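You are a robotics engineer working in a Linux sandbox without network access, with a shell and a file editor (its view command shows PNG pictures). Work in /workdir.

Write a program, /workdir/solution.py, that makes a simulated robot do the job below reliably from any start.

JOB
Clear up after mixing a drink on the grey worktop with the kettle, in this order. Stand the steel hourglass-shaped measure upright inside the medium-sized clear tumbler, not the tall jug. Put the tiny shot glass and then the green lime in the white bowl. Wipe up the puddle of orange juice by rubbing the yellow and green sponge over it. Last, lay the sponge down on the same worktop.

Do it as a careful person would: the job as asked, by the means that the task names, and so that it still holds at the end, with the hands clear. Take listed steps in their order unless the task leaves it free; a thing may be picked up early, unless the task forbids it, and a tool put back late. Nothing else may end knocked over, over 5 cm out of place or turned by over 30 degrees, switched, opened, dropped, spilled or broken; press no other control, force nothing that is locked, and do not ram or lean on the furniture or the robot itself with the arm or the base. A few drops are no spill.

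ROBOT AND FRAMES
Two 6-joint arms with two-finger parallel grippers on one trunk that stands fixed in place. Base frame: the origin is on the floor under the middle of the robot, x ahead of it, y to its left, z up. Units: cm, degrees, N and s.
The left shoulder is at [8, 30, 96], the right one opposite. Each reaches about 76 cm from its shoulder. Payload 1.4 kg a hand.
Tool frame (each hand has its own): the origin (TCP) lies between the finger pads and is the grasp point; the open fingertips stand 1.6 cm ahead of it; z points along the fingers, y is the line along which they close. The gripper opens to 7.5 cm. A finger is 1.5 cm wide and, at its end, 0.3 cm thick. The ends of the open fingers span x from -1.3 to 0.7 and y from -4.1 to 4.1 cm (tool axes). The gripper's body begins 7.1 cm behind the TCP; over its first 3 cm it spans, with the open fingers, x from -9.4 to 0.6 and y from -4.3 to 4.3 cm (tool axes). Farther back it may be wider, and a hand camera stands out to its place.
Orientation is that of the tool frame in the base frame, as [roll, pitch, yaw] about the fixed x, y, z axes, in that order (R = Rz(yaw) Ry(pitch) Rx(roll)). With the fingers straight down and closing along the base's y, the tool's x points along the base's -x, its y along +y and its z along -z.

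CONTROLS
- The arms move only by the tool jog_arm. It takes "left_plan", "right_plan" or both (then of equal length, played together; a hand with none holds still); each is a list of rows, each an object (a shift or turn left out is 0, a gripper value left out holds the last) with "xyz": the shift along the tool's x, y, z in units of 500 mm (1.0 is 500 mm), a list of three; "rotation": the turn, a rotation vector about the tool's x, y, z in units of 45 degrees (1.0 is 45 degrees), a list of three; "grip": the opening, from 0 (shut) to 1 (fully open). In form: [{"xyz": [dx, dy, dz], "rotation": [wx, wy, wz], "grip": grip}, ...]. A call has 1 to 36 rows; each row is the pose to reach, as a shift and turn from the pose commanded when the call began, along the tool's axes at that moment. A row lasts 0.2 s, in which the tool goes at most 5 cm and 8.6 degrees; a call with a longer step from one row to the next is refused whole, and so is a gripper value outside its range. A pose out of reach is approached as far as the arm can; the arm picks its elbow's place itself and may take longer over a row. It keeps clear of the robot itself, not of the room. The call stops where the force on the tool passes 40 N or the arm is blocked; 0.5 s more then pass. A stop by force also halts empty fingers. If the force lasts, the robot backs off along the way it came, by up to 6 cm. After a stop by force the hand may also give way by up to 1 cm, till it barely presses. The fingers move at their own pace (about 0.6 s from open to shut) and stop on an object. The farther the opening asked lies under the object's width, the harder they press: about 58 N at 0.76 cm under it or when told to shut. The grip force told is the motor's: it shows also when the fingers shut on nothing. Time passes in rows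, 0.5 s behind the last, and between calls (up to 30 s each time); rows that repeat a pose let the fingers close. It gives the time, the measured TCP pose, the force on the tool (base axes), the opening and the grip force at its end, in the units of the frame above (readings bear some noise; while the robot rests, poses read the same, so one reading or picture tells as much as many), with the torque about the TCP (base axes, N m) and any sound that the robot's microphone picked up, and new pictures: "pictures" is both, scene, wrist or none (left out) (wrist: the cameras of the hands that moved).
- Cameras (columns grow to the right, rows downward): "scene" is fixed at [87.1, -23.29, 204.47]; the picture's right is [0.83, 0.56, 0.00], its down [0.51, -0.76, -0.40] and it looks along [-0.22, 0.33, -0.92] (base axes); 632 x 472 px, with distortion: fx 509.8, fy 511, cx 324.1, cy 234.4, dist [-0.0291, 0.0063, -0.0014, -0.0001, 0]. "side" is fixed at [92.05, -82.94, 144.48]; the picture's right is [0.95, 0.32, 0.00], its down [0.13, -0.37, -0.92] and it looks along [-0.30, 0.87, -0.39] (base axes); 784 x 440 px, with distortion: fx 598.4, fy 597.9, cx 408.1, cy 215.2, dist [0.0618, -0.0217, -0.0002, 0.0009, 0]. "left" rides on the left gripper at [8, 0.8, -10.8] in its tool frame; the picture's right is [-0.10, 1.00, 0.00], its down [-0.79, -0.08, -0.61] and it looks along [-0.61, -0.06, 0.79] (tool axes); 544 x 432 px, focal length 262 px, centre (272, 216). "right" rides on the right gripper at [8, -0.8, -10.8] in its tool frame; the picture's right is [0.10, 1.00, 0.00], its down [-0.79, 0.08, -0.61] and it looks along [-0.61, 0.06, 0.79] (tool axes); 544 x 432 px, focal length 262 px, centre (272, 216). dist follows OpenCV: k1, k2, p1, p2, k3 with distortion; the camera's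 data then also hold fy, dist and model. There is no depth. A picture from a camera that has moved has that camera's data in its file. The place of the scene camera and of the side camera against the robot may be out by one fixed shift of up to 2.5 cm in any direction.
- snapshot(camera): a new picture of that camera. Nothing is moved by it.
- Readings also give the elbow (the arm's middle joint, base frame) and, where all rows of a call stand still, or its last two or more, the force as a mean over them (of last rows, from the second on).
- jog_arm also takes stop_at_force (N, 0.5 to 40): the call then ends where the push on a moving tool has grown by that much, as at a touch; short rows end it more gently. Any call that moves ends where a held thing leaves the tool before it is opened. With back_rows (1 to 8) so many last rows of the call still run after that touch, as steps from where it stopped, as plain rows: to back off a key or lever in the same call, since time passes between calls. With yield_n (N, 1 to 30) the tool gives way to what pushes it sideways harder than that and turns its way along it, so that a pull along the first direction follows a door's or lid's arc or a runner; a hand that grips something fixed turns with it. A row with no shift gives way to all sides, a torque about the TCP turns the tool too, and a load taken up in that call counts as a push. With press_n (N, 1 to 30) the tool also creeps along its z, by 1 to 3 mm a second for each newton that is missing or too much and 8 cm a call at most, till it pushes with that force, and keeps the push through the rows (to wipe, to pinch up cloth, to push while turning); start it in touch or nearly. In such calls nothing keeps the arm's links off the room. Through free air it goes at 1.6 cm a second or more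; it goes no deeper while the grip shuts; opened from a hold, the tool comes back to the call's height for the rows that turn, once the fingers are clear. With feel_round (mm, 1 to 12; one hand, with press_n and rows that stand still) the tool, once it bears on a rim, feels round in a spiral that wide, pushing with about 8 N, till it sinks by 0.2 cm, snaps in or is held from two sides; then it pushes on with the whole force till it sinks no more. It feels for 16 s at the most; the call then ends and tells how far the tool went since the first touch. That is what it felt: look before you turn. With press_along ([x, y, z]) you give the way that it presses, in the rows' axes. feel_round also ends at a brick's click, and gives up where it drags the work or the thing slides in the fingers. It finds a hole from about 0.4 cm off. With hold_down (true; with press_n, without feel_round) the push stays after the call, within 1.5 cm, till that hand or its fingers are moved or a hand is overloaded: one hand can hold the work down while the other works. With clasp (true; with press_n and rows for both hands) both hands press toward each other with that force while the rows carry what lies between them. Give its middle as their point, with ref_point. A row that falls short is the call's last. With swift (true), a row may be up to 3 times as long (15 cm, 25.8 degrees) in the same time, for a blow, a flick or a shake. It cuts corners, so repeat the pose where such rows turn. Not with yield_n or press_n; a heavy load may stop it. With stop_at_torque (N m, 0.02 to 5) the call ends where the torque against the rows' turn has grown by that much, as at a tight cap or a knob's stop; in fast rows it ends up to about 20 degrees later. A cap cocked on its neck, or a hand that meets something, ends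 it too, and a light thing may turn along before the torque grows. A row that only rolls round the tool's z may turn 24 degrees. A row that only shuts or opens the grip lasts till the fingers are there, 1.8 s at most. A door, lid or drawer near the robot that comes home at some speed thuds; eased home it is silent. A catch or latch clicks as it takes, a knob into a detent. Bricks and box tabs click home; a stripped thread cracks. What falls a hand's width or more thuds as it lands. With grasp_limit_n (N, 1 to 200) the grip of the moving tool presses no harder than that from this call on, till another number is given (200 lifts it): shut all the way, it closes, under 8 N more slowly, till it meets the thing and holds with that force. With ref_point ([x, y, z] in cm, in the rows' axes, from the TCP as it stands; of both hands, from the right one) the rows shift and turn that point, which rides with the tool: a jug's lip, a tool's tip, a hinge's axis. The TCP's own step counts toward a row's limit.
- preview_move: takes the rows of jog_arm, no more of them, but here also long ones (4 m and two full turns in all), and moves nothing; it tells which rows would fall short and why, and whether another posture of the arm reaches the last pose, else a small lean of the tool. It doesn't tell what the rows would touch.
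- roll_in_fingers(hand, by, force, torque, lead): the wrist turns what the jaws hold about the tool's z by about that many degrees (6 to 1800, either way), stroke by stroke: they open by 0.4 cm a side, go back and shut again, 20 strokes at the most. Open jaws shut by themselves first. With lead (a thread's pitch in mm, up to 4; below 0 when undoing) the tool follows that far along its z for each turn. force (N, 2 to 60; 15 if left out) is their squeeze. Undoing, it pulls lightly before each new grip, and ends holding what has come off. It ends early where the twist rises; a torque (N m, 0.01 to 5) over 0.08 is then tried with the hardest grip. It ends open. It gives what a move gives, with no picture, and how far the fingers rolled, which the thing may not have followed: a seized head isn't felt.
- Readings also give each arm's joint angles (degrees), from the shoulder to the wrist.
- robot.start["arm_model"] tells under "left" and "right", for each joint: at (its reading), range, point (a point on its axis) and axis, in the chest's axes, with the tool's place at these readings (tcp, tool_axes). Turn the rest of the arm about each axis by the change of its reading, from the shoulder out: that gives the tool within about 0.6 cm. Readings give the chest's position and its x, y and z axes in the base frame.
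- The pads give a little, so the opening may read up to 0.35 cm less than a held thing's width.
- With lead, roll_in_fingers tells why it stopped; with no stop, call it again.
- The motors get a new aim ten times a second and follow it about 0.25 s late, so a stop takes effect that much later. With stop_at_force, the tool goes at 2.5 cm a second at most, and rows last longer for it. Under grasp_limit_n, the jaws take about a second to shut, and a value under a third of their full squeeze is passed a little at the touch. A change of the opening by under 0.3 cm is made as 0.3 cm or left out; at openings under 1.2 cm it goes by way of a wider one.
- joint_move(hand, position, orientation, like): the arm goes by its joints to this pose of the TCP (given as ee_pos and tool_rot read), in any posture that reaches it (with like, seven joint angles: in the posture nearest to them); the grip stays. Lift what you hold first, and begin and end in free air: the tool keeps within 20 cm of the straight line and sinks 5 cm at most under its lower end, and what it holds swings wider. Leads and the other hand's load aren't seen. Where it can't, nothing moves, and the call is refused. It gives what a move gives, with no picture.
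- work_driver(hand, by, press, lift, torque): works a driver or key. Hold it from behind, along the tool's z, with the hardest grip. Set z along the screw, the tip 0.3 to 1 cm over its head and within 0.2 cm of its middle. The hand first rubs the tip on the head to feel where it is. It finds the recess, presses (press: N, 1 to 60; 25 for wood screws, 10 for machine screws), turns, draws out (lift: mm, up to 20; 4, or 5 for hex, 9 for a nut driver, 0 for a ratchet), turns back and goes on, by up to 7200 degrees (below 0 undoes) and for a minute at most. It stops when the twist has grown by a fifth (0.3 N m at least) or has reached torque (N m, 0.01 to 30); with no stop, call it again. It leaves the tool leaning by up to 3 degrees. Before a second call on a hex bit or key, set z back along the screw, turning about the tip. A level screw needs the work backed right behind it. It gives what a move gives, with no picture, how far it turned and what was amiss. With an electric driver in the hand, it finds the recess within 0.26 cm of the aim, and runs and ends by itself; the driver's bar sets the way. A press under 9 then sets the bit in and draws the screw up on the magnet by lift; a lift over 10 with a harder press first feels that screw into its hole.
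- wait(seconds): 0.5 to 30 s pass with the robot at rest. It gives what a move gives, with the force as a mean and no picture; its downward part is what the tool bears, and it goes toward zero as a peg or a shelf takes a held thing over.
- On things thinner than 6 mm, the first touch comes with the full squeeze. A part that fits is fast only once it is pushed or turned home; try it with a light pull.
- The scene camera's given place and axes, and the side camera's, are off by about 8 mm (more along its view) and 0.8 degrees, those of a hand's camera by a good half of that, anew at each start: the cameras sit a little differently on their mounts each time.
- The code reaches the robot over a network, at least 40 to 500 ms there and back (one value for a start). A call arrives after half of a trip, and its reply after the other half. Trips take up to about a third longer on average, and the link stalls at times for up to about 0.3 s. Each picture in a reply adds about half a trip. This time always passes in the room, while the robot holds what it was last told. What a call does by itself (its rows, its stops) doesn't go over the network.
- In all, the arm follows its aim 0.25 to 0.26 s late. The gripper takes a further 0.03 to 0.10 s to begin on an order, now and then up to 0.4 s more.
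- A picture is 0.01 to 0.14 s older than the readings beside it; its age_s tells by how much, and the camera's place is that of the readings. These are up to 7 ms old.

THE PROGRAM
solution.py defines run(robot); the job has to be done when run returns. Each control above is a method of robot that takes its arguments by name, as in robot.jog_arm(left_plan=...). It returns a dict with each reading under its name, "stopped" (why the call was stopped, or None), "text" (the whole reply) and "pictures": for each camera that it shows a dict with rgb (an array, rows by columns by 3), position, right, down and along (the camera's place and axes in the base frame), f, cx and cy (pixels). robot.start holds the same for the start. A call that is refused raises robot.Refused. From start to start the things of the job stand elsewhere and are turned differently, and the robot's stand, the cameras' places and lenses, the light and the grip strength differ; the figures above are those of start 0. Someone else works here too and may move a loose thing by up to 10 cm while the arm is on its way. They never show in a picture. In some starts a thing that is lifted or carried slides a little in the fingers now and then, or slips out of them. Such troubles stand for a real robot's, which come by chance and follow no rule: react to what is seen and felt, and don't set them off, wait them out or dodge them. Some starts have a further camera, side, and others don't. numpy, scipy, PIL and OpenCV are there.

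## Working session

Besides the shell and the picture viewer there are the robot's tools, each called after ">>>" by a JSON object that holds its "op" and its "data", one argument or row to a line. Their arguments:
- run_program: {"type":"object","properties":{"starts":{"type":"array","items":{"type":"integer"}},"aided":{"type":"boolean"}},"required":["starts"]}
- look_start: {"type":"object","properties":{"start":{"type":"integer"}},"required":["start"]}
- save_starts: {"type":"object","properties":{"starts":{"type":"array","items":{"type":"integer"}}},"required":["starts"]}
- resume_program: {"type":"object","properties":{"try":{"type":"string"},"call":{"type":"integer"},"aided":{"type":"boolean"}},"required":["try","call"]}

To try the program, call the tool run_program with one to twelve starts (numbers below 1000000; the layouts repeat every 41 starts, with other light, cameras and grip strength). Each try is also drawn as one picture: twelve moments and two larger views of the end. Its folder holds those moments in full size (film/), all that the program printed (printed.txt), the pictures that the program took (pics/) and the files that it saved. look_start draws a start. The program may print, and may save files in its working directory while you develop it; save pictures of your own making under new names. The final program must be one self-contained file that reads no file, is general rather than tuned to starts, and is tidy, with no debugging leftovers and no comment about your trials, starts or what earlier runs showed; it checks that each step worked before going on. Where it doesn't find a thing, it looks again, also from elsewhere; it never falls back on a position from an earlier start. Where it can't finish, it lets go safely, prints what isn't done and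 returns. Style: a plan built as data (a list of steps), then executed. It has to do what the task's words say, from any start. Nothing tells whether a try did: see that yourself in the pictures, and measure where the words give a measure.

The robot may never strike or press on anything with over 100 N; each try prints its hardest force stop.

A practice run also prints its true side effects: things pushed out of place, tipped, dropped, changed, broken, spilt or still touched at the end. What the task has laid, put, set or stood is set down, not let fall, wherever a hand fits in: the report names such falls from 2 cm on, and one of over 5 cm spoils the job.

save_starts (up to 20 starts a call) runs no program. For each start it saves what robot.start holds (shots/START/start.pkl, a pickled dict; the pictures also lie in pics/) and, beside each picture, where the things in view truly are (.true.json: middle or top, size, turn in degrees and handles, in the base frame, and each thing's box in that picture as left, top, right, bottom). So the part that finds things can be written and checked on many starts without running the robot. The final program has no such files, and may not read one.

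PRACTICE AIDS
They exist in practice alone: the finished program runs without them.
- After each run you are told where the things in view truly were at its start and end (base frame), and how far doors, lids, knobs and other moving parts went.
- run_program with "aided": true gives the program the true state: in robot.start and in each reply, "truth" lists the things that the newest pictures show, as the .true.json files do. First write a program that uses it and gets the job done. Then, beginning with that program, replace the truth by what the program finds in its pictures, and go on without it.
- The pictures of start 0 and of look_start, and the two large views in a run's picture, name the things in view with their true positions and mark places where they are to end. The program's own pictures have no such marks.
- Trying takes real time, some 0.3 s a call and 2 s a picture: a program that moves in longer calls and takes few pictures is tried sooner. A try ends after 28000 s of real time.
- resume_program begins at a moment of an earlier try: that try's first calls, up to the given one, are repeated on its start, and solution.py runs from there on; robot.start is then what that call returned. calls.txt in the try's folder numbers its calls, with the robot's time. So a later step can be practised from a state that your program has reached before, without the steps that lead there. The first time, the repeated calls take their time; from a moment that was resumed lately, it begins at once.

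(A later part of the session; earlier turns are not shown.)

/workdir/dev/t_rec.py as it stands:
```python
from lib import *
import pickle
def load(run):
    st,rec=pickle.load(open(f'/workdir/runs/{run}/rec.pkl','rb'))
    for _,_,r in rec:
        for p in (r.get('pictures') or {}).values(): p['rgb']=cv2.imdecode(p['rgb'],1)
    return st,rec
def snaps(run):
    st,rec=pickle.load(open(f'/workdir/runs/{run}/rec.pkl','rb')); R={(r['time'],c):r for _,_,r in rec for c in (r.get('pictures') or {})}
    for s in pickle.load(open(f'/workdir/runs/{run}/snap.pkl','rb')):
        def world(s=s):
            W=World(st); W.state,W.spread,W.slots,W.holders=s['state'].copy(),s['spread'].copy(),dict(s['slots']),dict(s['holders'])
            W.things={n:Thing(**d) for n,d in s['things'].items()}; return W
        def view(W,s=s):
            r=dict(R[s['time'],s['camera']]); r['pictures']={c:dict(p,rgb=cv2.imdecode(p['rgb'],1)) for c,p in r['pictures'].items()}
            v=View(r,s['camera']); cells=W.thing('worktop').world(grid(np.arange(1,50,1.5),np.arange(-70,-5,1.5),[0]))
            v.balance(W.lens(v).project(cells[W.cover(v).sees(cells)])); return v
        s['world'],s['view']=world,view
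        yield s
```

```bash
cd /workdir && cat src/e_eyes.py src/f_planner.py
```

```text
class Eyes:
    """Turns pictures into knowledge of the world."""

    FOUND = {"bowl": 0.3, "kettle": 0.2, "mug": 0.4, "tumbler": 0.3, "shot glass": 0.5, "measure": 0.55}
    ORDER = ("puddle", "lime", "sponge", "bowl", "kettle", "mug", "tumbler", "shot glass", "measure")
    HOMES = {"measure": "tumbler", "shot glass": "bowl", "lime": "bowl"}

    def __init__(self, world):
        self.world = world

    def open(self, reply, camera):
        """A picture, balanced against the worktop's grey."""
        world, view = self.world, View(reply, camera)
        if camera != "scene":
            world.renew((camera, "play"), world.SPREADS["play"])
            world.loosen((camera, "joints"), 0.05)
        if "worktop" not in world.things:
            view.balance(view.lens.project(grid(np.arange(50, 80), np.arange(-25, 25), [TOP])))
            corner, yaw = find_worktop(view, view.lens)
            world.put(Thing("worktop", corner, turn(UP * yaw)), 3.0)
        cells = world.thing("worktop").world(grid(np.arange(1, 50, 1.5), np.arange(-70, -5, 1.5), [0]))
        view.balance(world.lens(view).project(cells[world.cover(view).sees(cells)]))
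        return view

    def follow(self, view, watched=()):
        """Track all that a picture shows. Returns the scores of the things that should show."""
        world, scores = self.world, {}
        load = world.load(view.camera)
        if load and load.name != "sponge":                  # a squeezed sponge has lost its shape
            world.loosen(load.name, 0.1 * world.freedom(load.name))
            for doubt in (0.7, 1.6):
                scores[load.name] = world.track(view, load.name, doubt=doubt)
                if (scores[load.name] or 0) > world.SEEN[load.name]:
                    break
        elif view.camera != "scene" and not load:
            world.track(view, "fingers")
        cover = world.cover(view)
        for name in sorted(world.SEEN, key=lambda name: name in watched):
            if name in world.things and name not in world.holders:
                scores[name] = world.track(view, name, cover, doubt=1.0 * (name in watched))
        return {name: score for name, score in scores.items() if score is not None}

    def find(self, view, names, scores):
        """Search a whole picture for these things. Returns the names of those that it shows in new places.

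        A known thing is put elsewhere only if its outline fits there better than by its `scores`.
        """
        world = self.world
        plan = Overhead(view, world.lens(view), world.thing("worktop"))
        sought, found = [name for name in self.ORDER if name in names], []
        for name in list(sought):
            thing = self.spot(plan, name, tuple(sought))
            if thing and name in world.things:
                trial = copy.deepcopy(world)
                trial.put(thing, 3.0)
                score = trial.track(view, name, trial.cover(view, tuple(sought)), spotted=True) or 0
                if apart(thing.foot, world.thing(name).foot) < 1.2 or score < max(scores.get(name, 0), world.SEEN[name]) + 0.08:
                    thing = None
            if thing:
                world.put(thing, 3.0)
                found.append(name)
            sought.remove(name)
        cover = world.cover(view)
        for name in found:
            if name in world.SEEN:
                world.track(view, name, cover, spotted=True)
        return found

    def juice(self, view, cells):
        """Which of these points on the worktop a picture shows, and which of them it shows wet."""
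        seen = self.world.cover(view).sees(cells)
        return seen, seen & (sample(blur(view.maps["orange"], 1.0), self.world.lens(view).project(cells)) > 0.15)

    def spot(self, plan, name, unknown):
        """The thing as the plan shows it, on the worktop or in its container, or None."""
        world = self.world
        home = world.thing(self.HOMES[name]) if self.HOMES.get(name) in world.things else None
        if name == "puddle":
            puddle = plan.find_puddle()
            return puddle and Thing(name, puddle[0], np.eye(3), puddle[1])
        if name in ("lime", "sponge"):
            blob = plan.find_blob(name)
            if blob and home and within(blob[0], home):
                blob = plan.find_blob(name, HOLLOWS[home.name][0][0] + 0.4)
            return blob and Thing(name, blob[0], turn(UP * blob[1]))
        contents = tuple(thing for thing, container in self.HOMES.items() if container == name)
        cover, rims = world.cover(plan.view, unknown + contents), plan.cells + UP * PROFILES[name][-1][0]
        free = cover.sees(rims, bulk=50)
        for thing in world.standing():
            if thing.name in PROFILES and thing.name not in unknown + contents:
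                free &= apart(plan.cells, thing.foot) > radius(thing.name) + radius(name) - 0.5
        options = [plan.best_ring(name, free)]
        if home:
            floor, room = HOLLOWS[home.name][0]
            inside = (apart(plan.cells, home.foot) < room - 1) & cover.sees(rims + UP * floor)
            options.append(plan.best_ring(name, inside, floor))
        foot, score = max(options, key=lambda option: option[1])
        if score < self.FOUND[name]:
            return None
        return Thing(name, foot, turn(UP * (plan.handle_yaw(name, foot) if name in BOXES else 0.0)))


def radius(name):
    return max(r for _, r in PROFILES[name])


def apart(points, other):
    """Distance in plan."""
    return np.linalg.norm((points - other)[..., :2], axis=-1)


def within(point, container):
    return apart(point, container.foot) < HOLLOWS[container.name][-1][1] - 1


# ---------------------------------------------------------------------------------------- planning

@dataclass(frozen=True)
class Grip:
    """How a thing is held."""
    seats: tuple                             # (height of a point on its axis, how far that is ahead of the TCP, cost)
    width: float
    force: float
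    skews: tuple = ()                        # allowed angles between the hand's heading and its long axis
    sways: tuple = (0,)                      # allowed slopes of the line along which the fingers close
    give: float = 0.8                        # by how much the fingers may close beyond its width

    @property
    def opening(self):
        return min(self.width + 2.2, GAP)

    def fits(self, gap):
        return self.width - self.give < gap < self.width + 0.9


GRIPS = {
    "measure": Grip(((7.8, 0, 0), (8.4, 0.1, 1), (8.5, 0.8, 2.5)), 4.2, 35, give=1.2),
    "shot glass": Grip(((4.5, 0, 0), (5.3, 0.1, 1.2), (5.7, 0.7, 3), (5.9, 1.5, 8)), 4.6, 35),
    "lime": Grip(((2.5, 0.2, 0), (2.7, 0.7, 1.2)), 4.75, 25, (0, -15, 15, -30, 30), (0, -12, 12), 1.2),
    "sponge": Grip(((2.4, 0, 0),), 6.2, 12, (0,), (0, -10, 10, -20, 20), 4.4),
}


@dataclass
class Goal:
    """Places where a thing may be set down."""
    feet: np.ndarray
    costs: np.ndarray
    entry: float                             # height of its foot from which it goes straight down
    tilts: tuple = (0,)                      # by how much it may be tilted as it is let go
    support: str = "worktop"
    yaws: np.ndarray = None                  # how it may be turned, if that matters
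    strokes: np.ndarray = None               # shifts that it must be able to make there
    sight: np.ndarray = None                 # a line of sight that the arm should leave open


@dataclass
class Move:
    """A hand's pose at a thing; `held` is that thing in the tool frame."""
    cost: float
    hand: str = None
    place: np.ndarray = None
    axes: np.ndarray = None
    held: Thing = None
    slant: float = 0.0                       # of the load at the start of its way down

    def way_down(self, entry):
        """Places and axes in which the load sinks from the entry height and comes upright."""
        foot, shares = self.place + self.axes @ self.held.foot, np.linspace(1, 0, 7)
        slanted = leaned(self.axes, self.slant * np.maximum(1.2 * shares - 0.2, 0))
        rise = max(entry - foot[2], 2.0) + 0.035 * self.slant
        return foot + np.outer(rise * shares, UP) - slanted @ self.held.foot, slanted


def leaned(axes, angle):
    """The tool's axes with the fingers raised by an angle."""
    return axes @ turn(np.multiply.outer(angle, [0, -1.0, 0]))


def seen_from(thing, place, axes):
    return Thing(thing.name, axes.T @ (thing.foot - place), axes.T @ thing.axes)


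class Planner:
    """Chooses poses and routes by reach and clearance among the things as they stand now."""

    SPARE = 0.3                              # reach that is always kept in hand

    def __init__(self, world, without=None):
        self.arms = world.kinematics
        self.errors = {hand: world.errors(hand) for hand in HANDS}
        self.things = {thing.name: thing for thing in world.standing() if thing.name not in ("puddle", without)}
        self.target = None                   # a wide container, to which the fingers may come closer

    def spare(self, hand, place, axes):
        return self.arms[hand].spare(place, axes, *self.errors[hand])

    def distance(self, points, ignored=()):
        middle = points.reshape(-1, 3).mean(0)
        extent = apart(points, middle).max() + 18
        return np.min([thing.distance(points) + 0.25 * (name == self.target) for name, thing in self.things.items()
                       if name == "worktop" or (name not in ignored and apart(thing.foot, middle) < extent)], axis=0)

    def balls(self, hand, place, axes, gap):
        """The middles and radii of balls that fill the hand and its arm, for arrays of poses."""
        arm, balls = self.arms[hand], hand_balls(round(gap, 1))
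        bones = arm.skeleton(arm.inverse(place, axes)[0])
        links = np.einsum("kb,nbi->nki", [[0, 1, 0, 0], [0, .7, .3, 0], [0, .35, .65, 0], [0, 0, 1, 0], [0, 0, 0, 1]], bones)
        return np.concatenate([place[:, None] + apply(axes[:, None], balls[:, :3]), links], 1), np.r_[balls[:, 3], [4.5] * 5]

    def clearance(self, hand, place, axes, gap):
        points, radii = self.balls(hand, place, axes, gap)
        return (self.distance(points) - radii).min(1)

    def hiding(self, hand, place, axes, sight):
        """A cost that grows as the arm comes near a line of sight."""
        points, radii = self.balls(hand, place, axes, GAP)
        distances = np.linalg.norm(np.cross(points - sight[0], unit(sight[1] - sight[0])), axis=-1)
        return np.maximum(14 - (distances - radii).min(1), 0)

    def load_clearance(self, place, axes, held, support=None):
        points = place[:, None] + apply(axes[:, None], np.unique(np.vstack(held.hulls()), axis=0))
        if support:
            points = points + UP * np.maximum(TOP + 2 - points[..., 2:], 0)
        return self.distance(points, (support,)).min(1)

    def costs(self, hand, place, axes, gap):
        """What speaks against each pose; infinite where it cannot be taken."""
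        spare = self.spare(hand, place, axes)
        costs, able = np.full(len(place), np.inf), spare > self.SPARE
        if able.any():
            clear = self.clearance(hand, place[able], axes[able], gap)
            costs[able] = (np.interp(clear, [0, 0.4, 0.9, 1.6], [5, 1.8, 0.5, 0], np.inf)
                           + np.interp(spare[able], [self.SPARE, 0.8, 1.5, 2.5], [4, 1.2, 0.35, 0]))
        return costs

    def awkwardness(self, hand, place, axes):
        joints = self.arms[hand].inverse(place, axes)[0]
        lean = np.degrees(np.arccos(np.clip(-axes[:, 2, 2], -1, 1)))
        return ((lean - 30) / 35) ** 2 + ((joints[:, 4] - 90) / 50) ** 2 + (joints[:, 5] / 90) ** 2

    def grasps(self, thing):
        """All ways to take a thing, the best first, each with a key for how it then sits in the hand."""
        grip = GRIPS[thing.name]
        headings = (thing.yaw + np.add.outer([0, 180], grip.skews).ravel()) if grip.skews else round_angles(40)
        leans = np.r_[-40:70:5] if grip.skews else np.r_[-40:50:5, 50:86:2.5]
        options = grid(headings, leans, grip.sways, range(len(grip.seats)))
        axes = attitude(options[:, 0], options[:, 1]) @ turn(np.outer(options[:, 2], [1, 0, 0]))
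        height, ahead, risk = np.array(grip.seats)[options[:, 3].astype(int)].T
        place = thing.world(np.outer(height, UP)) - ahead[:, None] * axes[:, :, 2]
        skews = (options[:, 0] - thing.yaw + 90) % 180 - 90 if grip.skews else 0
        moves = []
        for hand in HANDS:
            costs = np.maximum(self.costs(hand, place, axes, grip.opening),
                               self.costs(hand, *self.stand_off(hand, place, axes), grip.opening))
            costs += self.awkwardness(hand, place, axes) + (options[:, 2] / 12) ** 2 + (skews / 20) ** 2 + risk
            moves += [(Move(costs[k], hand, place[k], axes[k]), (hand, *options[k, 1:]))
                      for k in np.flatnonzero(np.isfinite(costs))]
        return sorted(moves, key=lambda move: move[0].cost)

    def grasp(self, thing, goal):
        """The best way to take a thing so that it can then be brought to the goal."""
        best, onward = Move(np.inf), {}
        for move, key in self.grasps(thing):
            if move.cost >= best.cost:
                break
            move.held = seen_from(thing, move.place, move.axes)
            if key not in onward:
                onward[key] = self.set_down(move.hand, move.held, goal, best.cost - move.cost).cost
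            move.cost += onward[key]
            best = move if move.cost < best.cost else best
        return best

    def placings(self, hand, held, goal, limit):
        """The reachable poses that put a load at the goal, and their costs without regard to clearance."""
        yaws, tilts = grid(round_angles(40) if goal.yaws is None else goal.yaws, goal.tilts).T
        axes, pivot = leaned(turn(np.outer(yaws, UP)) @ held.axes.T, tilts), held.pivot
        offsets, middle = pivot - axes @ held.world(pivot), goal.feet.mean(0)
        hopeful = self.spare(hand, middle + offsets, axes) > -np.linalg.norm(goal.feet - middle, axis=1).max() - 1
        which, way = grid(np.arange(len(goal.feet)), np.flatnonzero(hopeful)).T
        place, axes = goal.feet[which] + offsets[way], axes[way]
        costs = goal.costs[which] + (tilts[way] / (1 + max(goal.tilts))) ** 2 + self.awkwardness(hand, place, axes)
        able = costs < limit
        able[able] = self.spare(hand, place[able], axes[able]) > self.SPARE
        return place[able], axes[able], costs[able]

    def set_down(self, hand, held, goal, limit=np.inf, near=None):
        """The best way to bring what a hand holds to the goal, if possible `near` an earlier choice."""
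        self.target = "bowl" if goal.support == "bowl" else None
        place, axes, costs = self.placings(hand, held, goal, limit)
        if near:
            costs += np.linalg.norm(place - near.place, axis=1) / 5 + np.linalg.norm(axes - near.axes, axis=(1, 2))
        if goal.sight is not None:
            costs += self.hiding(hand, place + UP * (goal.entry - TOP), axes, goal.sight)
        best, gap, order = Move(limit), GRIPS[held.name].width + 0.8, np.argsort(costs)
        for first in range(0, len(order), 150):
            batch = order[first:first + 150]
            if costs[batch[0]] >= best.cost:
                break
            strains = self.costs(hand, place[batch], axes[batch], gap)
            for _, strain, k in sorted(zip(costs[batch] + strains, strains, batch))[:20]:
                if costs[k] + strain >= best.cost:
                    break
                way_out = self.stand_off(hand, place[k], axes[k], np.array([0.3, 0.6, 1]))
                strain = max(strain, self.costs(hand, *way_out, gap).max())
                if goal.strokes is not None:
                    strain = max(strain, self.stroke_costs(Move(0.0, hand, place[k], axes[k], held), goal.strokes).max())
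                for slant in (0, 10, 20):
                    move = Move(costs[k] + slant / 15, hand, place[k], axes[k], held, slant)
                    if move.cost + strain < best.cost:
                        move.cost += max(strain, self.costs(hand, *move.way_down(goal.entry), gap).max())
                        best = move if move.cost < best.cost else best
        return best if best.hand else Move(np.inf)

    def stroke_costs(self, move, strokes):
        """What speaks against sliding a load over the worktop by each of these shifts."""
        poses = move.place + strokes, np.tile(move.axes, (len(strokes), 1, 1))
        clear = self.load_clearance(*poses, move.held, "worktop")
        return (self.costs(move.hand, *poses, GRIPS[move.held.name].width - 1)
                + np.where(clear < 0.3, np.inf, np.maximum(1.5 - clear, 0) ** 2))

    def raising(self, hand, place, axes, most):
        """The least turn in the arm's plane, of `most` at most, that brings each pose well within reach."""
        arm, angles = self.arms[hand], np.arange(0, most + 1, 2.5)
        across = unit(np.cross(place + axes @ arm.wrist - arm.foot, UP))
        raised = turn(across[..., None, :] * angles[:, None]) @ axes[..., None, :, :]
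        spare = np.minimum(self.spare(hand, place[..., None, :], raised), self.SPARE + 0.7)
        return across * angles[spare.argmax(-1)][..., None]

    def retreats(self, hand, place, axes, rises=(0, 3, 6, 10, 15), backs=(0, 5, 10, 18)):
        """The pose itself, then the reachable ones so far above and behind it."""
        places = place + grid(rises, backs)[1:] @ [UP, unit((self.arms[hand].foot - place) * [1, 1, 0])]
        turned = turn(self.raising(hand, places, axes, 45)) @ axes
        able = self.spare(hand, places, turned) > 0.5 * self.SPARE
        return [(place, axes)] + list(zip(places[able], turned[able]))

    def stand_off(self, hand, place, axes, share=1.0):
        """The pose from which the hand comes in to a grasp and to which it withdraws, or a share of the way."""
        up, back, part = 4.0 * UP, -3.0 * axes[..., :, 2], np.asarray(share)[..., None]
        return place + up * part + back * part ** 2, turn(part * self.raising(hand, place + up + back, axes, 12.5)) @ axes

    def step_back(self, hand, pose, gap, sight):
        """A near and free pose in which the arm leaves a line of sight open."""
        places, axes = (np.array(part) for part in zip(*self.retreats(hand, *pose)))
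        lengths = np.linalg.norm(places - pose[0], axis=1)
        costs = self.costs(hand, places, axes, gap) + self.hiding(hand, places, axes, sight) + abs(lengths - 11) / 3
        return places[costs.argmin()], axes[costs.argmin()]

    def route(self, hand, start, end, gap, held=None):
        """Poses between which the joints can go straight, from start to end, clear of everything."""
        if self.spare(hand, *end) < 0:
            raise Trouble("a pose is out of reach")
        arm, nodes = self.arms[hand], [self.retreats(hand, *pose) for pose in (start, end)]
        joints = [np.array([arm.inverse(*pose)[0] for pose in poses]) for poses in nodes]
        ends = np.array([start[0], end[0]])

        def clear(place, axes):
            clearance = self.clearance(hand, place, axes, gap)
            return np.minimum(clearance, self.load_clearance(place, axes, held)) if held else clearance

        at_ends = clear(ends, np.array([start[1], end[1]])) - 0.3
        if at_ends[1] < -0.6:
            raise Trouble("there is no room for the hand")

        def leg(a, b, margin):
            length = np.linalg.norm(arm.forward(a)[0] - arm.forward(b)[0]) + abs(a - b).max() / 4
            place, axes = arm.forward(np.linspace(a, b, int(length / 1.5) + 2))
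            needed = np.minimum(margin, (at_ends + 0.25 * np.linalg.norm(place[:, None] - ends, axis=-1)).min(1))
            overhang = np.maximum(3 - self.things["worktop"].own(place)[:, 0], 0).mean() if held else 0
            return length * (1 + overhang) if (clear(place, axes) >= needed).all() else np.inf

        for margin in (2.5, 1.5, 0.7):
            out, home = (np.array([leg(side[0], node, margin) for node in side]) for side in joints)
            spans = np.linalg.norm(np.array([p for p, _ in nodes[0]])[:, None] - [p for p, _ in nodes[1]], axis=-1)
            least, best = out[:, None] + spans + home, (np.inf,)
            for i, j in zip(*np.unravel_index(np.argsort(least, axis=None), least.shape)):
                if not least[i, j] < best[0] - 8:
                    break
                best = min(best, (out[i] + leg(joints[0][i], joints[1][j], margin) + home[j], i, j))
            if np.isfinite(best[0]):
                return [nodes[0][best[1]], nodes[1][best[2]], end]
        raise Trouble("no clear route")
```

```bash
cd /workdir && cat src/g_arm.py dev/z_debug.py dev/audit.py
```

```text
# ------------------------------------------------------------------------------------------- moving

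class Arm:
    """Drives one hand to true poses, making up for its joints' friction and sag."""

    FRICTION = np.array([0.2, 0.55, 0.5, 0.4, 0.3, 0.27])      # by how much each joint trails

    def __init__(self, job, hand):
        self.job, self.world, self.hand = job, job.world, hand
        self.kinematics = job.world.kinematics[hand]
        self.trim = np.zeros(6)
        self.start_afresh()

    def start_afresh(self):
        self.command = tool_pose(self.job.reply, self.hand)
        self.aim, self.way = self.joints, np.zeros(6)

    @property
    def joints(self):
        return self.kinematics.inverse(*tool_pose(self.job.reply, self.hand))[0]

    @property
    def pose(self):
        return self.world.true_pose(self.hand, self.job.reply)

    @property
    def gap(self):
        return self.job.reply[self.hand + "_finger_gap"]

    @property
    def gripping(self):
        return self.job.reply[self.hand + "_grasp_force"] > 2

    @property
    def holding(self):
        load = self.world.load(self.hand)
        return bool(load) and self.gripping and self.gap > 1.2

    def jog(self, rows, **options):
        self.job.reply = self.job.robot.jog_arm(**{self.hand + "_plan": rows}, **options)
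        return self.job.reply["stopped"] or ("out of reach" if "out of reach" in self.job.reply["text"] else None)

    def follow(self, poses, pace=3.5, gap=None, learn=True, **options):
        """Go through these poses at `pace` cm a row. Returns why the arm stopped short, or None."""
        goals, commands = [self.world.read_joints(self.hand, *pose) for pose in poses], []
        if abs(goals - np.clip(goals, *self.kinematics.range.T)).max() > 6:
            raise Trouble(f"the {self.hand} arm cannot take that posture")
        for goal in goals:
            places, axes = self.kinematics.forward(np.linspace(self.aim, goal, 9))
            shift = np.linalg.norm(np.diff(places, axis=0), axis=1).max()
            angle = np.linalg.norm(turn_of(axes[1:] @ axes[:-1].transpose(0, 2, 1)), axis=1).max()
            steps = int(8 * max(shift, angle / 1.7) / pace) + 1
            self.way = np.clip(self.way + (goal - self.aim) / 0.15, -1, 1)
            commands += list(np.linspace(self.aim, goal, steps + 1)[1:] + self.trim + self.way * self.FRICTION)
            self.aim = goal
        commands = np.clip(commands + commands[-1:], *self.kinematics.range.T)
        commands[:, 2] = np.maximum(commands[:, 2], self.kinematics.bend + 10)
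        commands = self.limited(list(zip(*self.kinematics.forward(commands))))
        for first in range(0, len(commands), 36):
            place, axes = self.command
            rows = [{"xyz": (axes.T @ (p - place) / 50).tolist(), "rotation": (turn_of(axes.T @ a) / 45).tolist()}
                    for p, a in commands[first:first + 36]]
            if gap is not None:
                rows[0]["grip"] = min(gap / GAP, 1.0)
            stopped = self.jog(rows, **options)
            if stopped:
                self.start_afresh()
                return stopped
            self.command = commands[first:first + 36][-1]
        if learn:
            self.trim = np.clip(self.trim + 0.7 * (self.aim - self.joints), -2, 2)
        return None

    def limited(self, commands):
        """The commands with steps put in wherever one is longer than a row may be."""
        result = [self.command]
        for place, axes in commands:
            last_place, last_axes = result[-1]
            rotation = turn_of(last_axes.T @ axes)
            steps = int(max(np.linalg.norm(place - last_place) / 4.8, np.linalg.norm(rotation) / 8.3)) + 1
            result += [(last_place + (place - last_place) * k / steps, last_axes @ turn(rotation * k / steps))
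                       for k in range(1, steps + 1)]
        return result[1:]

    def move(self, poses, pace=3.5, **options):
        stopped = self.follow(poses, pace, **options)
        if stopped and "blocked" in stopped:                 # friction alone can look like that, once
            nearest = np.argmin([np.linalg.norm(place - self.pose[0]) for place, _ in poses])
            stopped = self.follow(poses[nearest:], pace, **options)
        if stopped:
            raise Trouble(f"the {self.hand} arm was stopped: {stopped}")
        if self.world.load(self.hand) and not self.holding:
            raise Trouble(f"the {self.hand} hand has lost its load")

    def settle(self, pose, tolerance=0.25, pace=1.5):
        """Go to a near pose and correct what is left over."""
        for _ in range(3):
            self.move([pose], pace)
            if np.linalg.norm((self.pose[0] - pose[0]) * [1, 1, 0.7]) < tolerance:
                return

    def stand_off(self, place, axes, share=1.0):
        return Planner(self.world).stand_off(self.hand, place, axes, share)

    def withdraw(self):
        place, axes = self.pose
        self.move([self.stand_off(place, axes, share) for share in (0.2, 0.4, 0.7, 1.0)], 1.2)

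    def rise(self, height):
        """Go straight up by so much, raising the fingers where the reach demands it."""
        self.move(Planner(self.world).retreats(self.hand, *self.pose, np.linspace(0, height, 6), [0]), 1.5)

    def travel(self, pose, gap=None):
        load = self.world.load(self.hand)
        route = Planner(self.world).route(self.hand, self.pose, pose, max(self.gap, gap or 0), load)
        self.move(route, 2.5 if load else 3.5, gap=gap)

    def grip(self, gap, force=None):
        options = {"grasp_limit_n": force} if force else {}
        self.jog([{"grip": float(np.clip(gap / GAP, 0, 1))}] * 2, **options)




# ---- development harness
import os, pickle, time, traceback
_LOG = []; _LAST = {}; _N = [0]; _REC = []
def _log(*a): _LOG.append(' '.join(str(x) for x in a))
def _draw(W, v):
    im = np.ascontiguousarray(v.reply['pictures'][v.camera]['rgb'][..., ::-1]).copy()
    for n in list(W.things) + ['fingers']:
        if n in ('kettle', 'mug'): continue
        inh = n == 'fingers' or n in W.holders
        if inh and (v.camera == 'scene' or W.holders.get(n, v.camera) != v.camera): continue
        lens = W.lens(v, in_hand=inh)
        E = finger_outline(v.reply[v.camera + '_finger_gap']) if n == 'fingers' else W.thing(n).outline(lens.place)
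        P = np.vstack([e[1] for e in E])
        for p in lens.project(P[lens.depth(P) > 2])[::(2 if v.camera == 'scene' else 1)]:
            cv2.circle(im, tuple(int(x) for x in np.round(p * 8)), 5, (0, 0, 255), -1, cv2.LINE_AA, 3)
    return im
def _f(x): return '[' + ' '.join(f'{v:.1f}' for v in np.ravel(x)) + ']'
_follow, _find, _arm_follow, _run = Eyes.follow, Eyes.find, Arm.follow, run
def _shot(self, view, what):
    _N[0] += 1; os.makedirs('ov', exist_ok=True)
    cv2.imwrite(f'ov/{_N[0]:03d}_{view.camera}.jpg', _draw(self.world, view))
    W = self.world
    extra = '' if view.camera == 'scene' else ' J' + _f(W.state[W.slots[view.camera, 'joints']][3:]) + (' P' + _f(W.state[W.slots[view.camera, 'play']]) if abs(W.state[W.slots[view.camera, 'play']]).max() > .45 else '')
    if W.load(view.camera): extra += ' held ' + _f(W.load(view.camera).foot) + _f(W.load(view.camera).axes[:, 2] * 57.3)
    for n in W.things:
        if n in W.holders or n in ('kettle', 'mug'): _LAST.pop(n, None); continue
        f = W.thing(n).foot
        if n not in _LAST or np.linalg.norm(f - _LAST[n]) > 0.5:
            if n in _LAST or 'FIND' not in what: extra += f' {n[:3]}>' + _f(f)
            _LAST[n] = f
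    _log(f'  #{_N[0]} {view.camera}', what, extra)
def _follow2(self, view, *a, **k):
    s = _follow(self, view, *a, **k); _shot(self, view, ' '.join(f'{n[:3]}{v * 100:.0f}' for n, v in s.items())); return s
def _find2(self, view, names, *a, **k):
    s = _find(self, view, names, *a, **k)
    if names: _shot(self, view, f'FIND {list(names)} -> ' + ' '.join(n[:3] + _f(self.world.thing(n).foot) for n in s))
    return s
def _arm_follow2(self, poses, *a, **k):
    s = _arm_follow(self, poses, *a, **k); p, R = self.pose; r = self.job.reply
    _log(f"{len(_REC):3d} t{r['time']:.0f} {self.hand[0]} to", _f(poses[-1][0]), f'L{np.degrees(np.arccos(-R[2, 2])):.0f} err', _f((p - poses[-1][0]) * 10), 'mm', _f(turn_of(R @ poses[-1][1].T)), 'F', _f(r[self.hand + '_force']), 'gap', self.gap, s or '')
    return s
Eyes.follow, Eyes.find, Arm.follow = _follow2, _find2, _arm_follow2
def _wrap(name):
    f = getattr(Job, name)
    def g(self, *a, **k):
        _log('==', name, *[x if isinstance(x, str) else '' for x in a]); return f(self, *a, **k)
    setattr(Job, name, g)
for _n in ('take', 'set_down', 'wipe', 'survey', 'stopover', 'recover', 'make_way', 'tour', 'give_up'):
    if hasattr(Job, _n): _wrap(_n)
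_tinit = Trouble.__init__
def _tinit2(self, *a): _log('!! TROUBLE', *a); _tinit(self, *a)
Trouble.__init__ = _tinit2
_juice = Eyes.juice
def _juice2(self, view, cells, *a, **k):
    seen, wet = _juice(self, view, cells, *a, **k); _shot(self, view, f'JUICE seen {seen.mean():.2f} wet {wet.sum()}'); return seen, wet
Eyes.juice = _juice2
class _Spy:
    def __init__(s, robot): s.robot, s.start, s.Refused = robot, robot.start, robot.Refused
    def __getattr__(s, n):
        def call(**k):
            r = getattr(s.robot, n)(**k); _REC.append((n, k, r))
            plan = k.get('left_plan') or k.get('right_plan') or [{}]
            if 'xyz' not in plan[0]: _log(f'{len(_REC):3d} grip', k.get('grasp_limit_n', ''), plan[0], 'gaps', r['left_finger_gap'], r['right_finger_gap'], r['left_grasp_force'], r['right_grasp_force'], r['stopped'] or '')
            for line in r.get('text', '').split('\n'):
                if 'sound' in line.lower() or 'heard' in line.lower(): _log('   SOUND', line[:150])
            return r
        return call
def run(robot):
    cv2.setNumThreads(1)
    try: _run(_Spy(robot))
    except Exception: _log(traceback.format_exc()); print('CRASH', traceback.format_exc()[-300:])
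    finally:
        _log('cpu', time.process_time())
        open('log.txt', 'w').write('\n'.join(_LOG) + '\n')
        for _, _, r in _REC:
            for p in (r.get('pictures') or {}).values(): p['rgb'] = cv2.imencode('.png', p['rgb'])[1]
        pickle.dump((robot.start, _REC), open('rec.pkl', 'wb'))
_SNAP = []
_follow3 = Eyes.follow
def _follow4(self, view, watched=(), *a, **k):
    W = self.world
    _SNAP.append(dict(n=_N[0] + 1, time=view.reply['time'], camera=view.camera, watched=tuple(watched), state=W.state.copy(), spread=W.spread.copy(), slots=dict(W.slots),
                      things={n: dict(t.__dict__) for n, t in W.things.items()}, holders=dict(W.holders)))
    s = _follow3(self, view, watched, *a, **k); _SNAP[-1]['scores'] = s
    return s
Eyes.follow = _follow4
_run5 = run
def run(robot):
    try: _run5(robot)
    finally: pickle.dump(_SNAP, open('snap.pkl', 'wb'))
import sys,glob,re,numpy as np
for f in sorted(p for a in sys.argv[1:] for p in glob.glob(f'/workdir/runs/{a}*/log.txt')):
    out=[]; sect=''; scenes=0
    for l in open(f):
        if l.startswith('== take'): name=l.split()[2][:3]
        if l.startswith('=='): sect=l.split()[1]; scenes=0
        if 'TROUBLE' in l or 'SOUND' in l: out.append(l.strip()[:60])
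        if re.match(r'\s+#\d+ scene',l) and sect in('take','set_down'):
            scenes+=1
            if scenes==2: out.append(f'back:{name}/{sect}')
        if re.search(r'FIND \[.*-> \w',l) and 'kettle' not in l: out.append(l.strip()[:70])
        m=re.match(r'\s*(\d+) t\d+ . to \[(.*?)\] L(\d+) err \[(.*?)\] mm \[(.*?)\] F \[(.*?)\]',l)
        if m and sect!='wipe':
            e,a,F=(np.linalg.norm(np.array(m[k].split(),float)) for k in (4,5,6))
            if e>15 or F>20: out.append(f'{m[1]}:{sect}/{name if sect!="" else ""} e{e:.0f} a{a:.1f} F{F:.0f}')
        if l.startswith('cpu'): out.append(l.strip()[:7])
    print(f.split('/')[-2],' | '.join(out))
```

```bash
cd /workdir && for s in 14 17 23 30 50; do echo "--- $s"; awk '/== take sponge/{f=1} f{print} /== make_way/{if(f) exit}' runs/018_start$s/log.txt | cut -c1-170 | head -24; done
```

```text
--- 14
== take sponge 
 91 t218 r to [42.9 -10.0 100.0] L30 err [-0.6 -1.5 0.1] mm [0.0 0.3 -0.2] F [-2.2 -1.5 -1.1] gap 7.5 
  #34 scene pud74 lim64 bow79 wor86 mea87 tum91 sho80 
  #35 right pud73 lim25 spo66 bow73 sho16  J[0.7 -1.3 -1.7 -0.2 -0.1 -0.2]
 94 t221 r to [43.0 -9.0 96.7] L30 err [1.1 -1.0 -1.1] mm [-0.1 -0.0 -0.0] F [0.9 0.4 2.8] gap 7.5 
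  #36 right pud75 spo59 bow49 sho-14  J[0.6 -1.4 -1.7 -0.2 -0.1 -0.1]
 96 t224 r to [43.0 -8.5 93.4] L30 err [2.9 1.2 1.1] mm [0.4 -0.1 0.1] F [0.4 -0.3 1.7] gap 7.5 
 97 t225 r to [43.0 -8.5 93.4] L30 err [0.5 0.4 -4.7] mm [-0.3 0.1 -0.0] F [6.5 2.7 2.0] gap 7.5 
 98 t226 r to [43.0 -8.5 93.4] L29 err [-1.2 -0.3 -5.8] mm [-0.5 0.5 0.0] F [-2.7 -1.0 -2.2] gap 7.5 
 99 grip 12 {'grip': 0.0} gaps 5.59 4.19 0.0 7.3 
100 t232 r to [42.8 -10.0 99.5] L29 err [-3.3 -1.8 4.3] mm [-0.1 -0.2 -0.3] F [-0.5 0.6 -2.5] gap 4.17 
  #37 right lim26 bow73 sho25  J[0.7 -1.3 -1.6 -0.2 -0.1 -0.1] held [0.9 -0.0 1.6][-28.2 0.5 -49.9]
102 t238 r to [45.8 4.0 95.8] L30 err [-1.1 -0.1 3.9] mm [0.3 -0.0 0.4] F [-5.5 -5.0 -2.7] gap 4.17 
  #38 scene lim63 bow83 wor86 mea87 tum91 sho81 
  #39 right pud70 bow84 sho0  J[0.9 -1.5 -1.8 -0.2 -0.1 -0.1] held [0.9 -0.0 1.6][-28.2 0.5 -49.9]
105 t242 r to [45.8 4.0 95.8] L29 err [-2.4 -0.3 -3.0] mm [-0.2 0.2 0.0] F [2.2 2.0 1.8] gap 4.17 
  #40 right bow83 sho2  J[0.9 -1.5 -1.9 -0.2 -0.2 -0.1] held [0.9 -0.0 1.6][-28.2 0.5 -49.9]
107 t244 r to [45.8 4.0 95.8] L30 err [0.8 1.7 2.9] mm [0.3 -0.3 0.0] F [-4.8 -4.1 -2.6] gap 4.17 
108 t246 r to [45.8 4.0 93.8] L29 err [0.2 0.2 -1.8] mm [-0.3 0.3 -0.1] F [4.7 3.6 0.4] gap 4.17 
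109 t247 r to [45.8 4.0 93.3] L29 err [1.3 0.5 0.4] mm [-0.0 -0.0 -0.1] F [4.3 3.7 0.8] gap 4.17 
112 t265 r to [45.8 4.0 95.8] L30 err [0.2 1.0 4.1] mm [0.6 -0.0 0.3] F [-6.0 -5.0 -2.9] gap 4.17 
== make_way  
--- 17
== take sponge 
 85 t184 r to [41.0 -29.6 99.9] L35 err [-0.3 0.6 -0.2] mm [-0.3 0.5 0.1] F [-3.6 -2.0 -1.4] gap 7.49 
  #32 scene pud74 lim69 bow82 wor78 mea87 tum90 sho74 
  #33 right lim32 spo64 bow63 sho18  J[-2.0 0.4 -4.8 -0.1 -0.2 -0.1]
 88 t188 r to [41.8 -30.3 96.7] L35 err [-1.2 -0.4 -0.9] mm [-0.2 0.4 0.0] F [0.7 0.3 3.1] gap 7.49 
  #34 right lim28 spo59 bow39 sho-2  J[-2.0 0.3 -4.7 -0.1 -0.2 -0.1]
 90 t191 r to [42.3 -30.8 93.4] L35 err [0.3 -0.1 -0.2] mm [0.0 0.1 0.0] F [0.0 0.3 1.9] gap 7.49 
 91 grip 12 {'grip': 0.0} gaps 5.05 4.26 0.0 7.0 
 92 t197 r to [41.1 -29.7 99.7] L35 err [-1.0 0.1 -0.4] mm [0.2 -0.3 0.1] F [0.9 -0.9 -2.7] gap 3.72 
  #35 right lim37 bow78 sho30  J[-2.1 0.3 -4.7 -0.1 -0.3 -0.0] held [1.4 0.0 1.9][-32.8 -0.0 -47.0]
 94 t203 r to [45.7 -10.5 96.4] L34 err [-0.3 0.4 -0.1] mm [-0.1 0.6 -0.6] F [-4.3 -2.4 -1.8] gap 3.72 
  #36 scene lim69 bow76 wor78 mea87 tum90 sho74 
  #37 right pud60 lim40 bow79 sho-1  J[-2.0 0.3 -4.7 0.0 -0.3 -0.0] held [1.4 0.0 1.9][-32.8 -0.0 -47.0]
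 97 t207 r to [45.7 -10.5 96.4] L35 err [-0.2 0.4 -0.9] mm [0.1 -0.0 0.4] F [3.7 1.6 1.1] gap 3.72 
  #38 right pud63 bow80 sho2  J[-1.9 0.4 -4.7 0.1 -0.2 -0.0] held [1.4 0.0 1.9][-32.8 -0.0 -47.0]
 99 t209 r to [45.7 -10.5 96.4] L35 err [0.4 0.1 -0.6] mm [0.0 -0.2 0.2] F [3.4 2.1 1.3] gap 3.72 
100 t211 r to [45.7 -10.5 94.4] L35 err [-0.4 -0.1 1.5] mm [-0.2 0.0 0.2] F [0.1 -0.1 1.3] gap 3.72 
101 t212 r to [45.7 -10.5 93.9] L35 err [0.4 0.5 0.0] mm [0.1 -0.2 -0.0] F [-3.7 -1.8 0.7] gap 3.72 
104 t231 r to [45.7 -10.5 96.4] L35 err [-1.2 0.1 1.4] mm [0.2 0.3 -0.3] F [-1.6 -0.7 -2.2] gap 3.72 
== make_way  
--- 23
== take sponge 
 98 t237 r to [43.5 -24.1 100.0] L30 err [-2.6 1.0 -1.5] mm [-0.3 0.7 -0.1] F [-4.4 -0.3 -2.4] gap 7.49 
  #39 scene pud73 lim48 spo75 bow79 wor80 mea84 tum86 sho70 
  #40 right pud74 lim0 spo70 bow77 mea42 tum44 sho-6  J[-1.9 0.3 -0.1 -0.0 -0.2 -0.2] P[-0.0 -0.1 0.0 -0.3 0.2 -0.5] bow>[58.5 -15.5 91.0]
101 t241 r to [43.4 -23.1 96.7] L30 err [-0.0 0.1 -0.7] mm [-0.3 -0.2 -0.0] F [0.5 -0.9 1.7] gap 7.49 
  #41 right pud74 lim-1 spo67 bow74 mea35 tum44 sho18  J[-1.9 0.4 -0.0 -0.1 -0.2 -0.2]
103 t244 r to [43.4 -22.6 93.4] L30 err [1.0 -0.5 0.4] mm [0.0 -0.2 -0.0] F [-1.9 -1.5 1.0] gap 7.49 
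104 grip 12 {'grip': 0.0} gaps 5.0 4.18 0.1 7.5 
105 t250 r to [43.7 -24.0 100.0] L31 err [-0.8 -0.5 0.0] mm [0.1 0.5 0.0] F [0.4 -0.1 -1.6] gap 3.67 
  #42 right lim33 bow80 mea52 tum61 sho2  J[-1.9 0.5 0.1 -0.1 -0.2 -0.2] held [1.2 0.0 2.1][-28.7 -0.2 -49.6]
107 t257 r to [45.6 -6.2 96.4] L30 err [-0.7 0.2 -0.5] mm [0.1 0.0 0.1] F [-3.9 -3.3 -2.3] gap 3.67 
  #43 scene lim47 bow75 wor80 mea84 tum86 sho71 
  #44 right pud47 bow80 mea41 sho30  J[-1.8 0.5 0.1 -0.1 -0.2 -0.1] held [1.2 0.0 2.1][-28.7 -0.2 -49.6]
110 t261 r to [45.6 -6.2 96.4] L30 err [-0.1 -1.6 1.3] mm [-0.1 -0.0 -0.1] F [-4.8 -3.8 -1.6] gap 3.67 
  #45 right pud40 bow79 mea38 sho29  J[-1.8 0.4 0.1 -0.1 -0.3 -0.1] held [1.2 0.0 2.1][-28.7 -0.2 -49.6]
112 t263 r to [45.6 -6.2 96.4] L30 err [1.6 0.6 1.0] mm [-0.1 -0.2 0.1] F [-0.4 -0.2 1.3] gap 3.67 
113 t265 r to [45.6 -6.2 94.4] L30 err [-1.7 -0.2 -2.3] mm [-0.3 0.1 -0.2] F [1.5 -0.4 1.4] gap 3.67 
114 t266 r to [45.6 -6.2 93.9] L30 err [-0.5 0.0 1.2] mm [-0.2 -0.2 -0.2] F [0.2 0.2 2.5] gap 3.67 
117 t285 r to [45.6 -6.2 96.4] L30 err [0.4 0.4 0.1] mm [0.6 0.2 0.3] F [-7.9 -5.0 -3.2] gap 3.67 
== make_way  
--- 30
== take sponge 
 89 t200 r to [43.4 -18.4 99.9] L35 err [1.7 -1.8 0.1] mm [-0.0 0.1 -0.1] F [0.4 -1.9 0.4] gap 7.5 
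  #36 scene pud55 lim53 spo74 bow56 wor78 mea84 tum91 sho64 
  #37 right pud58 spo66 bow38 mea-19 tum51 sho-55  J[2.8 -0.3 0.8 -0.3 0.2 -0.0]
 92 t204 r to [43.7 -17.3 96.7] L35 err [-0.5 0.4 -2.1] mm [0.4 0.1 -0.2] F [1.1 -0.6 1.2] gap 7.5 
  #38 right spo60 bow34 mea13 tum86  J[2.9 -0.4 0.8 -0.3 0.2 -0.1]
 94 t206 r to [43.8 -16.7 93.4] L35 err [0.7 0.1 0.9] mm [0.1 0.0 0.1] F [0.0 0.1 2.3] gap 7.5 
 95 grip 12 {'grip': 0.0} gaps 4.97 4.18 0.0 6.7 
 96 t212 r to [43.5 -18.4 99.7] L35 err [-0.4 -0.1 -1.1] mm [-0.1 0.1 0.2] F [0.7 0.7 -2.2] gap 3.63 
  #39 right bow51 mea13 tum53 sho-50  J[3.0 -0.4 0.8 -0.3 0.2 -0.0] held [1.5 -0.0 2.0][-32.9 0.0 -46.9]
 98 t217 r to [50.7 -5.7 96.5] L35 err [0.0 0.1 2.6] mm [0.2 0.0 0.3] F [-3.0 -3.1 -1.5] gap 3.63 
  #40 scene lim53 bow48 wor77 mea83 tum91 sho64 
  #41 right pud68 lim21 bow79 mea42 tum23 sho3  J[3.1 -0.4 0.8 -0.2 0.2 0.0] held [1.5 -0.0 2.0][-32.9 0.0 -46.9]
101 t221 r to [50.7 -5.7 96.5] L35 err [-0.1 -0.4 -2.4] mm [-0.1 -0.0 -0.1] F [-0.5 -0.5 1.1] gap 3.63 
  #42 right pud72 lim16 bow80 mea43 tum34 sho12  J[3.1 -0.4 0.8 -0.2 0.2 0.0] held [1.5 -0.0 2.0][-32.9 0.0 -46.9]
103 t223 r to [50.7 -5.7 96.5] L35 err [-0.6 0.2 -2.3] mm [-0.1 -0.0 0.0] F [-2.8 -1.7 -0.3] gap 3.63 
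104 t225 r to [50.7 -5.7 94.5] L35 err [0.0 0.7 2.4] mm [-0.0 -0.1 0.0] F [1.0 0.5 1.7] gap 3.63 
105 t226 r to [50.7 -5.7 94.0] L35 err [0.3 0.4 1.1] mm [0.1 -0.3 0.0] F [0.4 0.7 0.8] gap 3.63 
108 t245 r to [50.7 -5.7 96.5] L35 err [-1.3 0.5 1.5] mm [0.3 0.2 -0.0] F [-3.7 -3.0 -1.7] gap 3.63 
== make_way  
--- 50
== take sponge 
 93 t211 l to [49.6 -13.0 99.3] L50 err [0.3 -2.8 1.1] mm [-0.2 -0.0 -0.0] F [-5.4 5.5 -2.7] gap 7.49 
  #34 scene pud73 lim61 bow84 wor81 mea86 tum89 sho60 
  #35 left spo54 bow68 sho39  J[1.4 1.6 -1.2 -0.2 0.1 -0.0] sho>[69.1 -6.1 92.1]
 96 t214 l to [50.6 -14.1 96.5] L49 err [-2.2 2.5 -6.2] mm [0.7 0.8 0.1] F [-3.3 2.7 -1.2] gap 7.49 
 97 t215 l to [50.6 -14.1 96.5] L50 err [-0.3 0.3 -3.5] mm [0.2 0.3 0.1] F [-2.8 2.2 -0.5] gap 7.49 
  #36 left spo47  J[1.5 1.6 -1.3 -0.2 0.1 -0.0]
 99 t218 l to [51.2 -14.7 93.4] L51 err [1.5 -0.8 8.0] mm [-0.4 -0.6 0.0] F [0.2 0.7 1.8] gap 7.49 
100 t218 l to [51.2 -14.7 93.4] L50 err [1.1 -0.1 -0.6] mm [-0.1 -0.3 0.0] F [0.9 -0.5 2.5] gap 7.49 
101 grip 12 {'grip': 0.0} gaps 4.35 5.38 7.1 0.1 
102 t224 l to [49.7 -13.0 99.1] L50 err [0.5 0.3 -5.6] mm [0.2 0.2 0.2] F [5.0 -4.9 0.4] gap 4.16 
  #37 left bow80 sho63  J[1.5 1.6 -1.2 -0.2 0.1 -0.0] held [1.8 -0.0 1.4][-44.1 0.1 -36.6]
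104 t229 l to [55.8 4.4 96.3] L50 err [-1.3 -1.4 4.0] mm [-0.3 -0.1 -0.2] F [-6.3 2.3 -0.5] gap 4.16 
  #38 scene lim61 bow83 wor81 mea86 tum89 sho57 
  #39 left pud72 mea9 tum50  J[1.5 1.8 -1.1 -0.1 0.0 -0.0] P[0.0 -0.2 0.0 -0.0 -0.5 0.3] held [1.8 -0.0 1.4][-44.1 0.1 -36.6]
107 t233 l to [55.8 4.4 96.3] L50 err [0.1 -0.8 2.4] mm [-0.1 -0.1 -0.4] F [-4.9 3.2 -1.2] gap 4.16 
  #40 left pud72 mea14 tum55  J[1.5 1.8 -1.2 -0.1 -0.0 -0.1] held [1.8 -0.0 1.4][-44.1 0.1 -36.6]
109 t235 l to [55.8 4.4 96.3] L51 err [0.9 -0.2 2.5] mm [-0.3 -0.2 0.3] F [-1.8 1.1 1.6] gap 4.16 
110 t237 l to [55.8 4.4 94.3] L50 err [-1.0 0.9 -2.9] mm [0.1 0.3 0.2] F [-0.3 -0.6 2.3] gap 4.16 
111 t238 l to [55.8 4.4 93.8] L50 err [-0.2 0.3 -2.2] mm [0.2 0.2 0.2] F [0.9 -1.3 1.0] gap 4.16 
114 t256 l to [55.8 4.4 96.3] L50 err [1.6 3.9 -3.5] mm [0.6 0.2 0.0] F [-0.5 -0.1 -1.8] gap 4.16 
== make_way  
```

```bash
cd /workdir && ls runs/018_start20 && cat runs/018_start20/printed.txt | head -30; cat dev/t_lime.py; sed -i "s/if scenes==2: out.append/if scenes==2+(name=='spo' and sect=='take'): out.append/" dev/audit.py; python3 dev/audit.py 018_
```

```text
calls.txt
film
film.png
log.txt
ov
pics
printed.txt
rec.pkl
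snap.pkl
solution.py
from t_rec import *
for run in sorted(p.split('/')[-1] for a in sys.argv[1:] for p in glob.glob(f'/workdir/runs/{a}_*')):
    S=[s for s in snaps(run) if 'lime' in s['holders'] and s['camera']!='scene']
    if not S: continue
    s=S[-1]; W=s['world'](); h=s['holders']['lime']
    st,rec=pickle.load(open(f'/workdir/runs/{run}/rec.pkl','rb'))
    i=next((i for i,(n,k,r) in enumerate(rec) if r['time']>s['time'] and 'xyz' not in k.get(h+'_plan',[{'xyz':0}])[0]),None)
    if i is None: continue
    r=rec[i-1][2]; p,a=W.true_pose(h,r); L=W.load(h); bowl,glass=W.thing('bowl'),W.thing('shot glass')
    b=hand_balls(4.2); pts=p+b[:,:3]@a.T; d=bowl.distance(pts)-b[:,3]; k=d.argmin()
    u=unit(np.random.default_rng(0).normal(size=(1500,3))); sk=p+L.world(u*LIME+UP*LIME[2])@a.T; c=p+a@L.world(UP*LIME[2])
    v=c-bowl.foot; line=[l for l in open(f'/workdir/runs/{run}/log.txt') if l.startswith(f'{i:3d} t')][0]
    print(run,f'L{np.degrees(np.arccos(-a[2,2])):.0f} centre h{v[2]:.1f} r{np.hypot(*v[:2]):.1f} ang{(bearing(-v)-bearing(a[:,2])+180)%360-180:.0f} finger-bowl {d.min():.1f} (z{b[k,2]:.1f}) finger-glass {(glass.distance(pts)-b[:,3]).min():.1f} lime-bowl {bowl.distance(sk).min():.1f} lime-glass {glass.distance(sk).min():.1f} apart {apart(c,glass.foot):.1f} glass r{apart(glass.foot,bowl.foot):.1f}',line[line.index('err'):line.index('mm')], 'c in hand',L.world(UP*LIME[2]))
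018_start14 back:sho/take | cpu 66.
018_start15 cpu 50.
018_start17 cpu 43.
018_start18 back:mea/set_down | 52:take/sho e17 a2.1 F7 | cpu 53.
018_start19 cpu 48.
018_start20 77:set_down/lim e18 a2.3 F8 | 79:set_down/lim e22 a4.5 F12 | cpu 39.
018_start23 back:sho/take | !! TROUBLE the shot glass is not where it was | #21 scene FIND ['shot glass'] -> sho[55.7 12.0 91.0]  sho>[55.7 12.0 9 | cpu 74.
018_start24 cpu 49.
018_start26 81:set_down/lim e16 a1.8 F8 | cpu 42.
018_start27 back:mea/take | back:mea/set_down | back:sho/take | !! TROUBLE the shot glass is not where it was | #25 scene FIND ['shot glass'] -> sho[53.1 9.1 91.0]  sho>[53.1 9.1 91. | back:sho/take | cpu 49.
018_start30 cpu 54.
018_start50 back:mea/set_down | 55:take/sho e16 a2.3 F9 | cpu 62.
```

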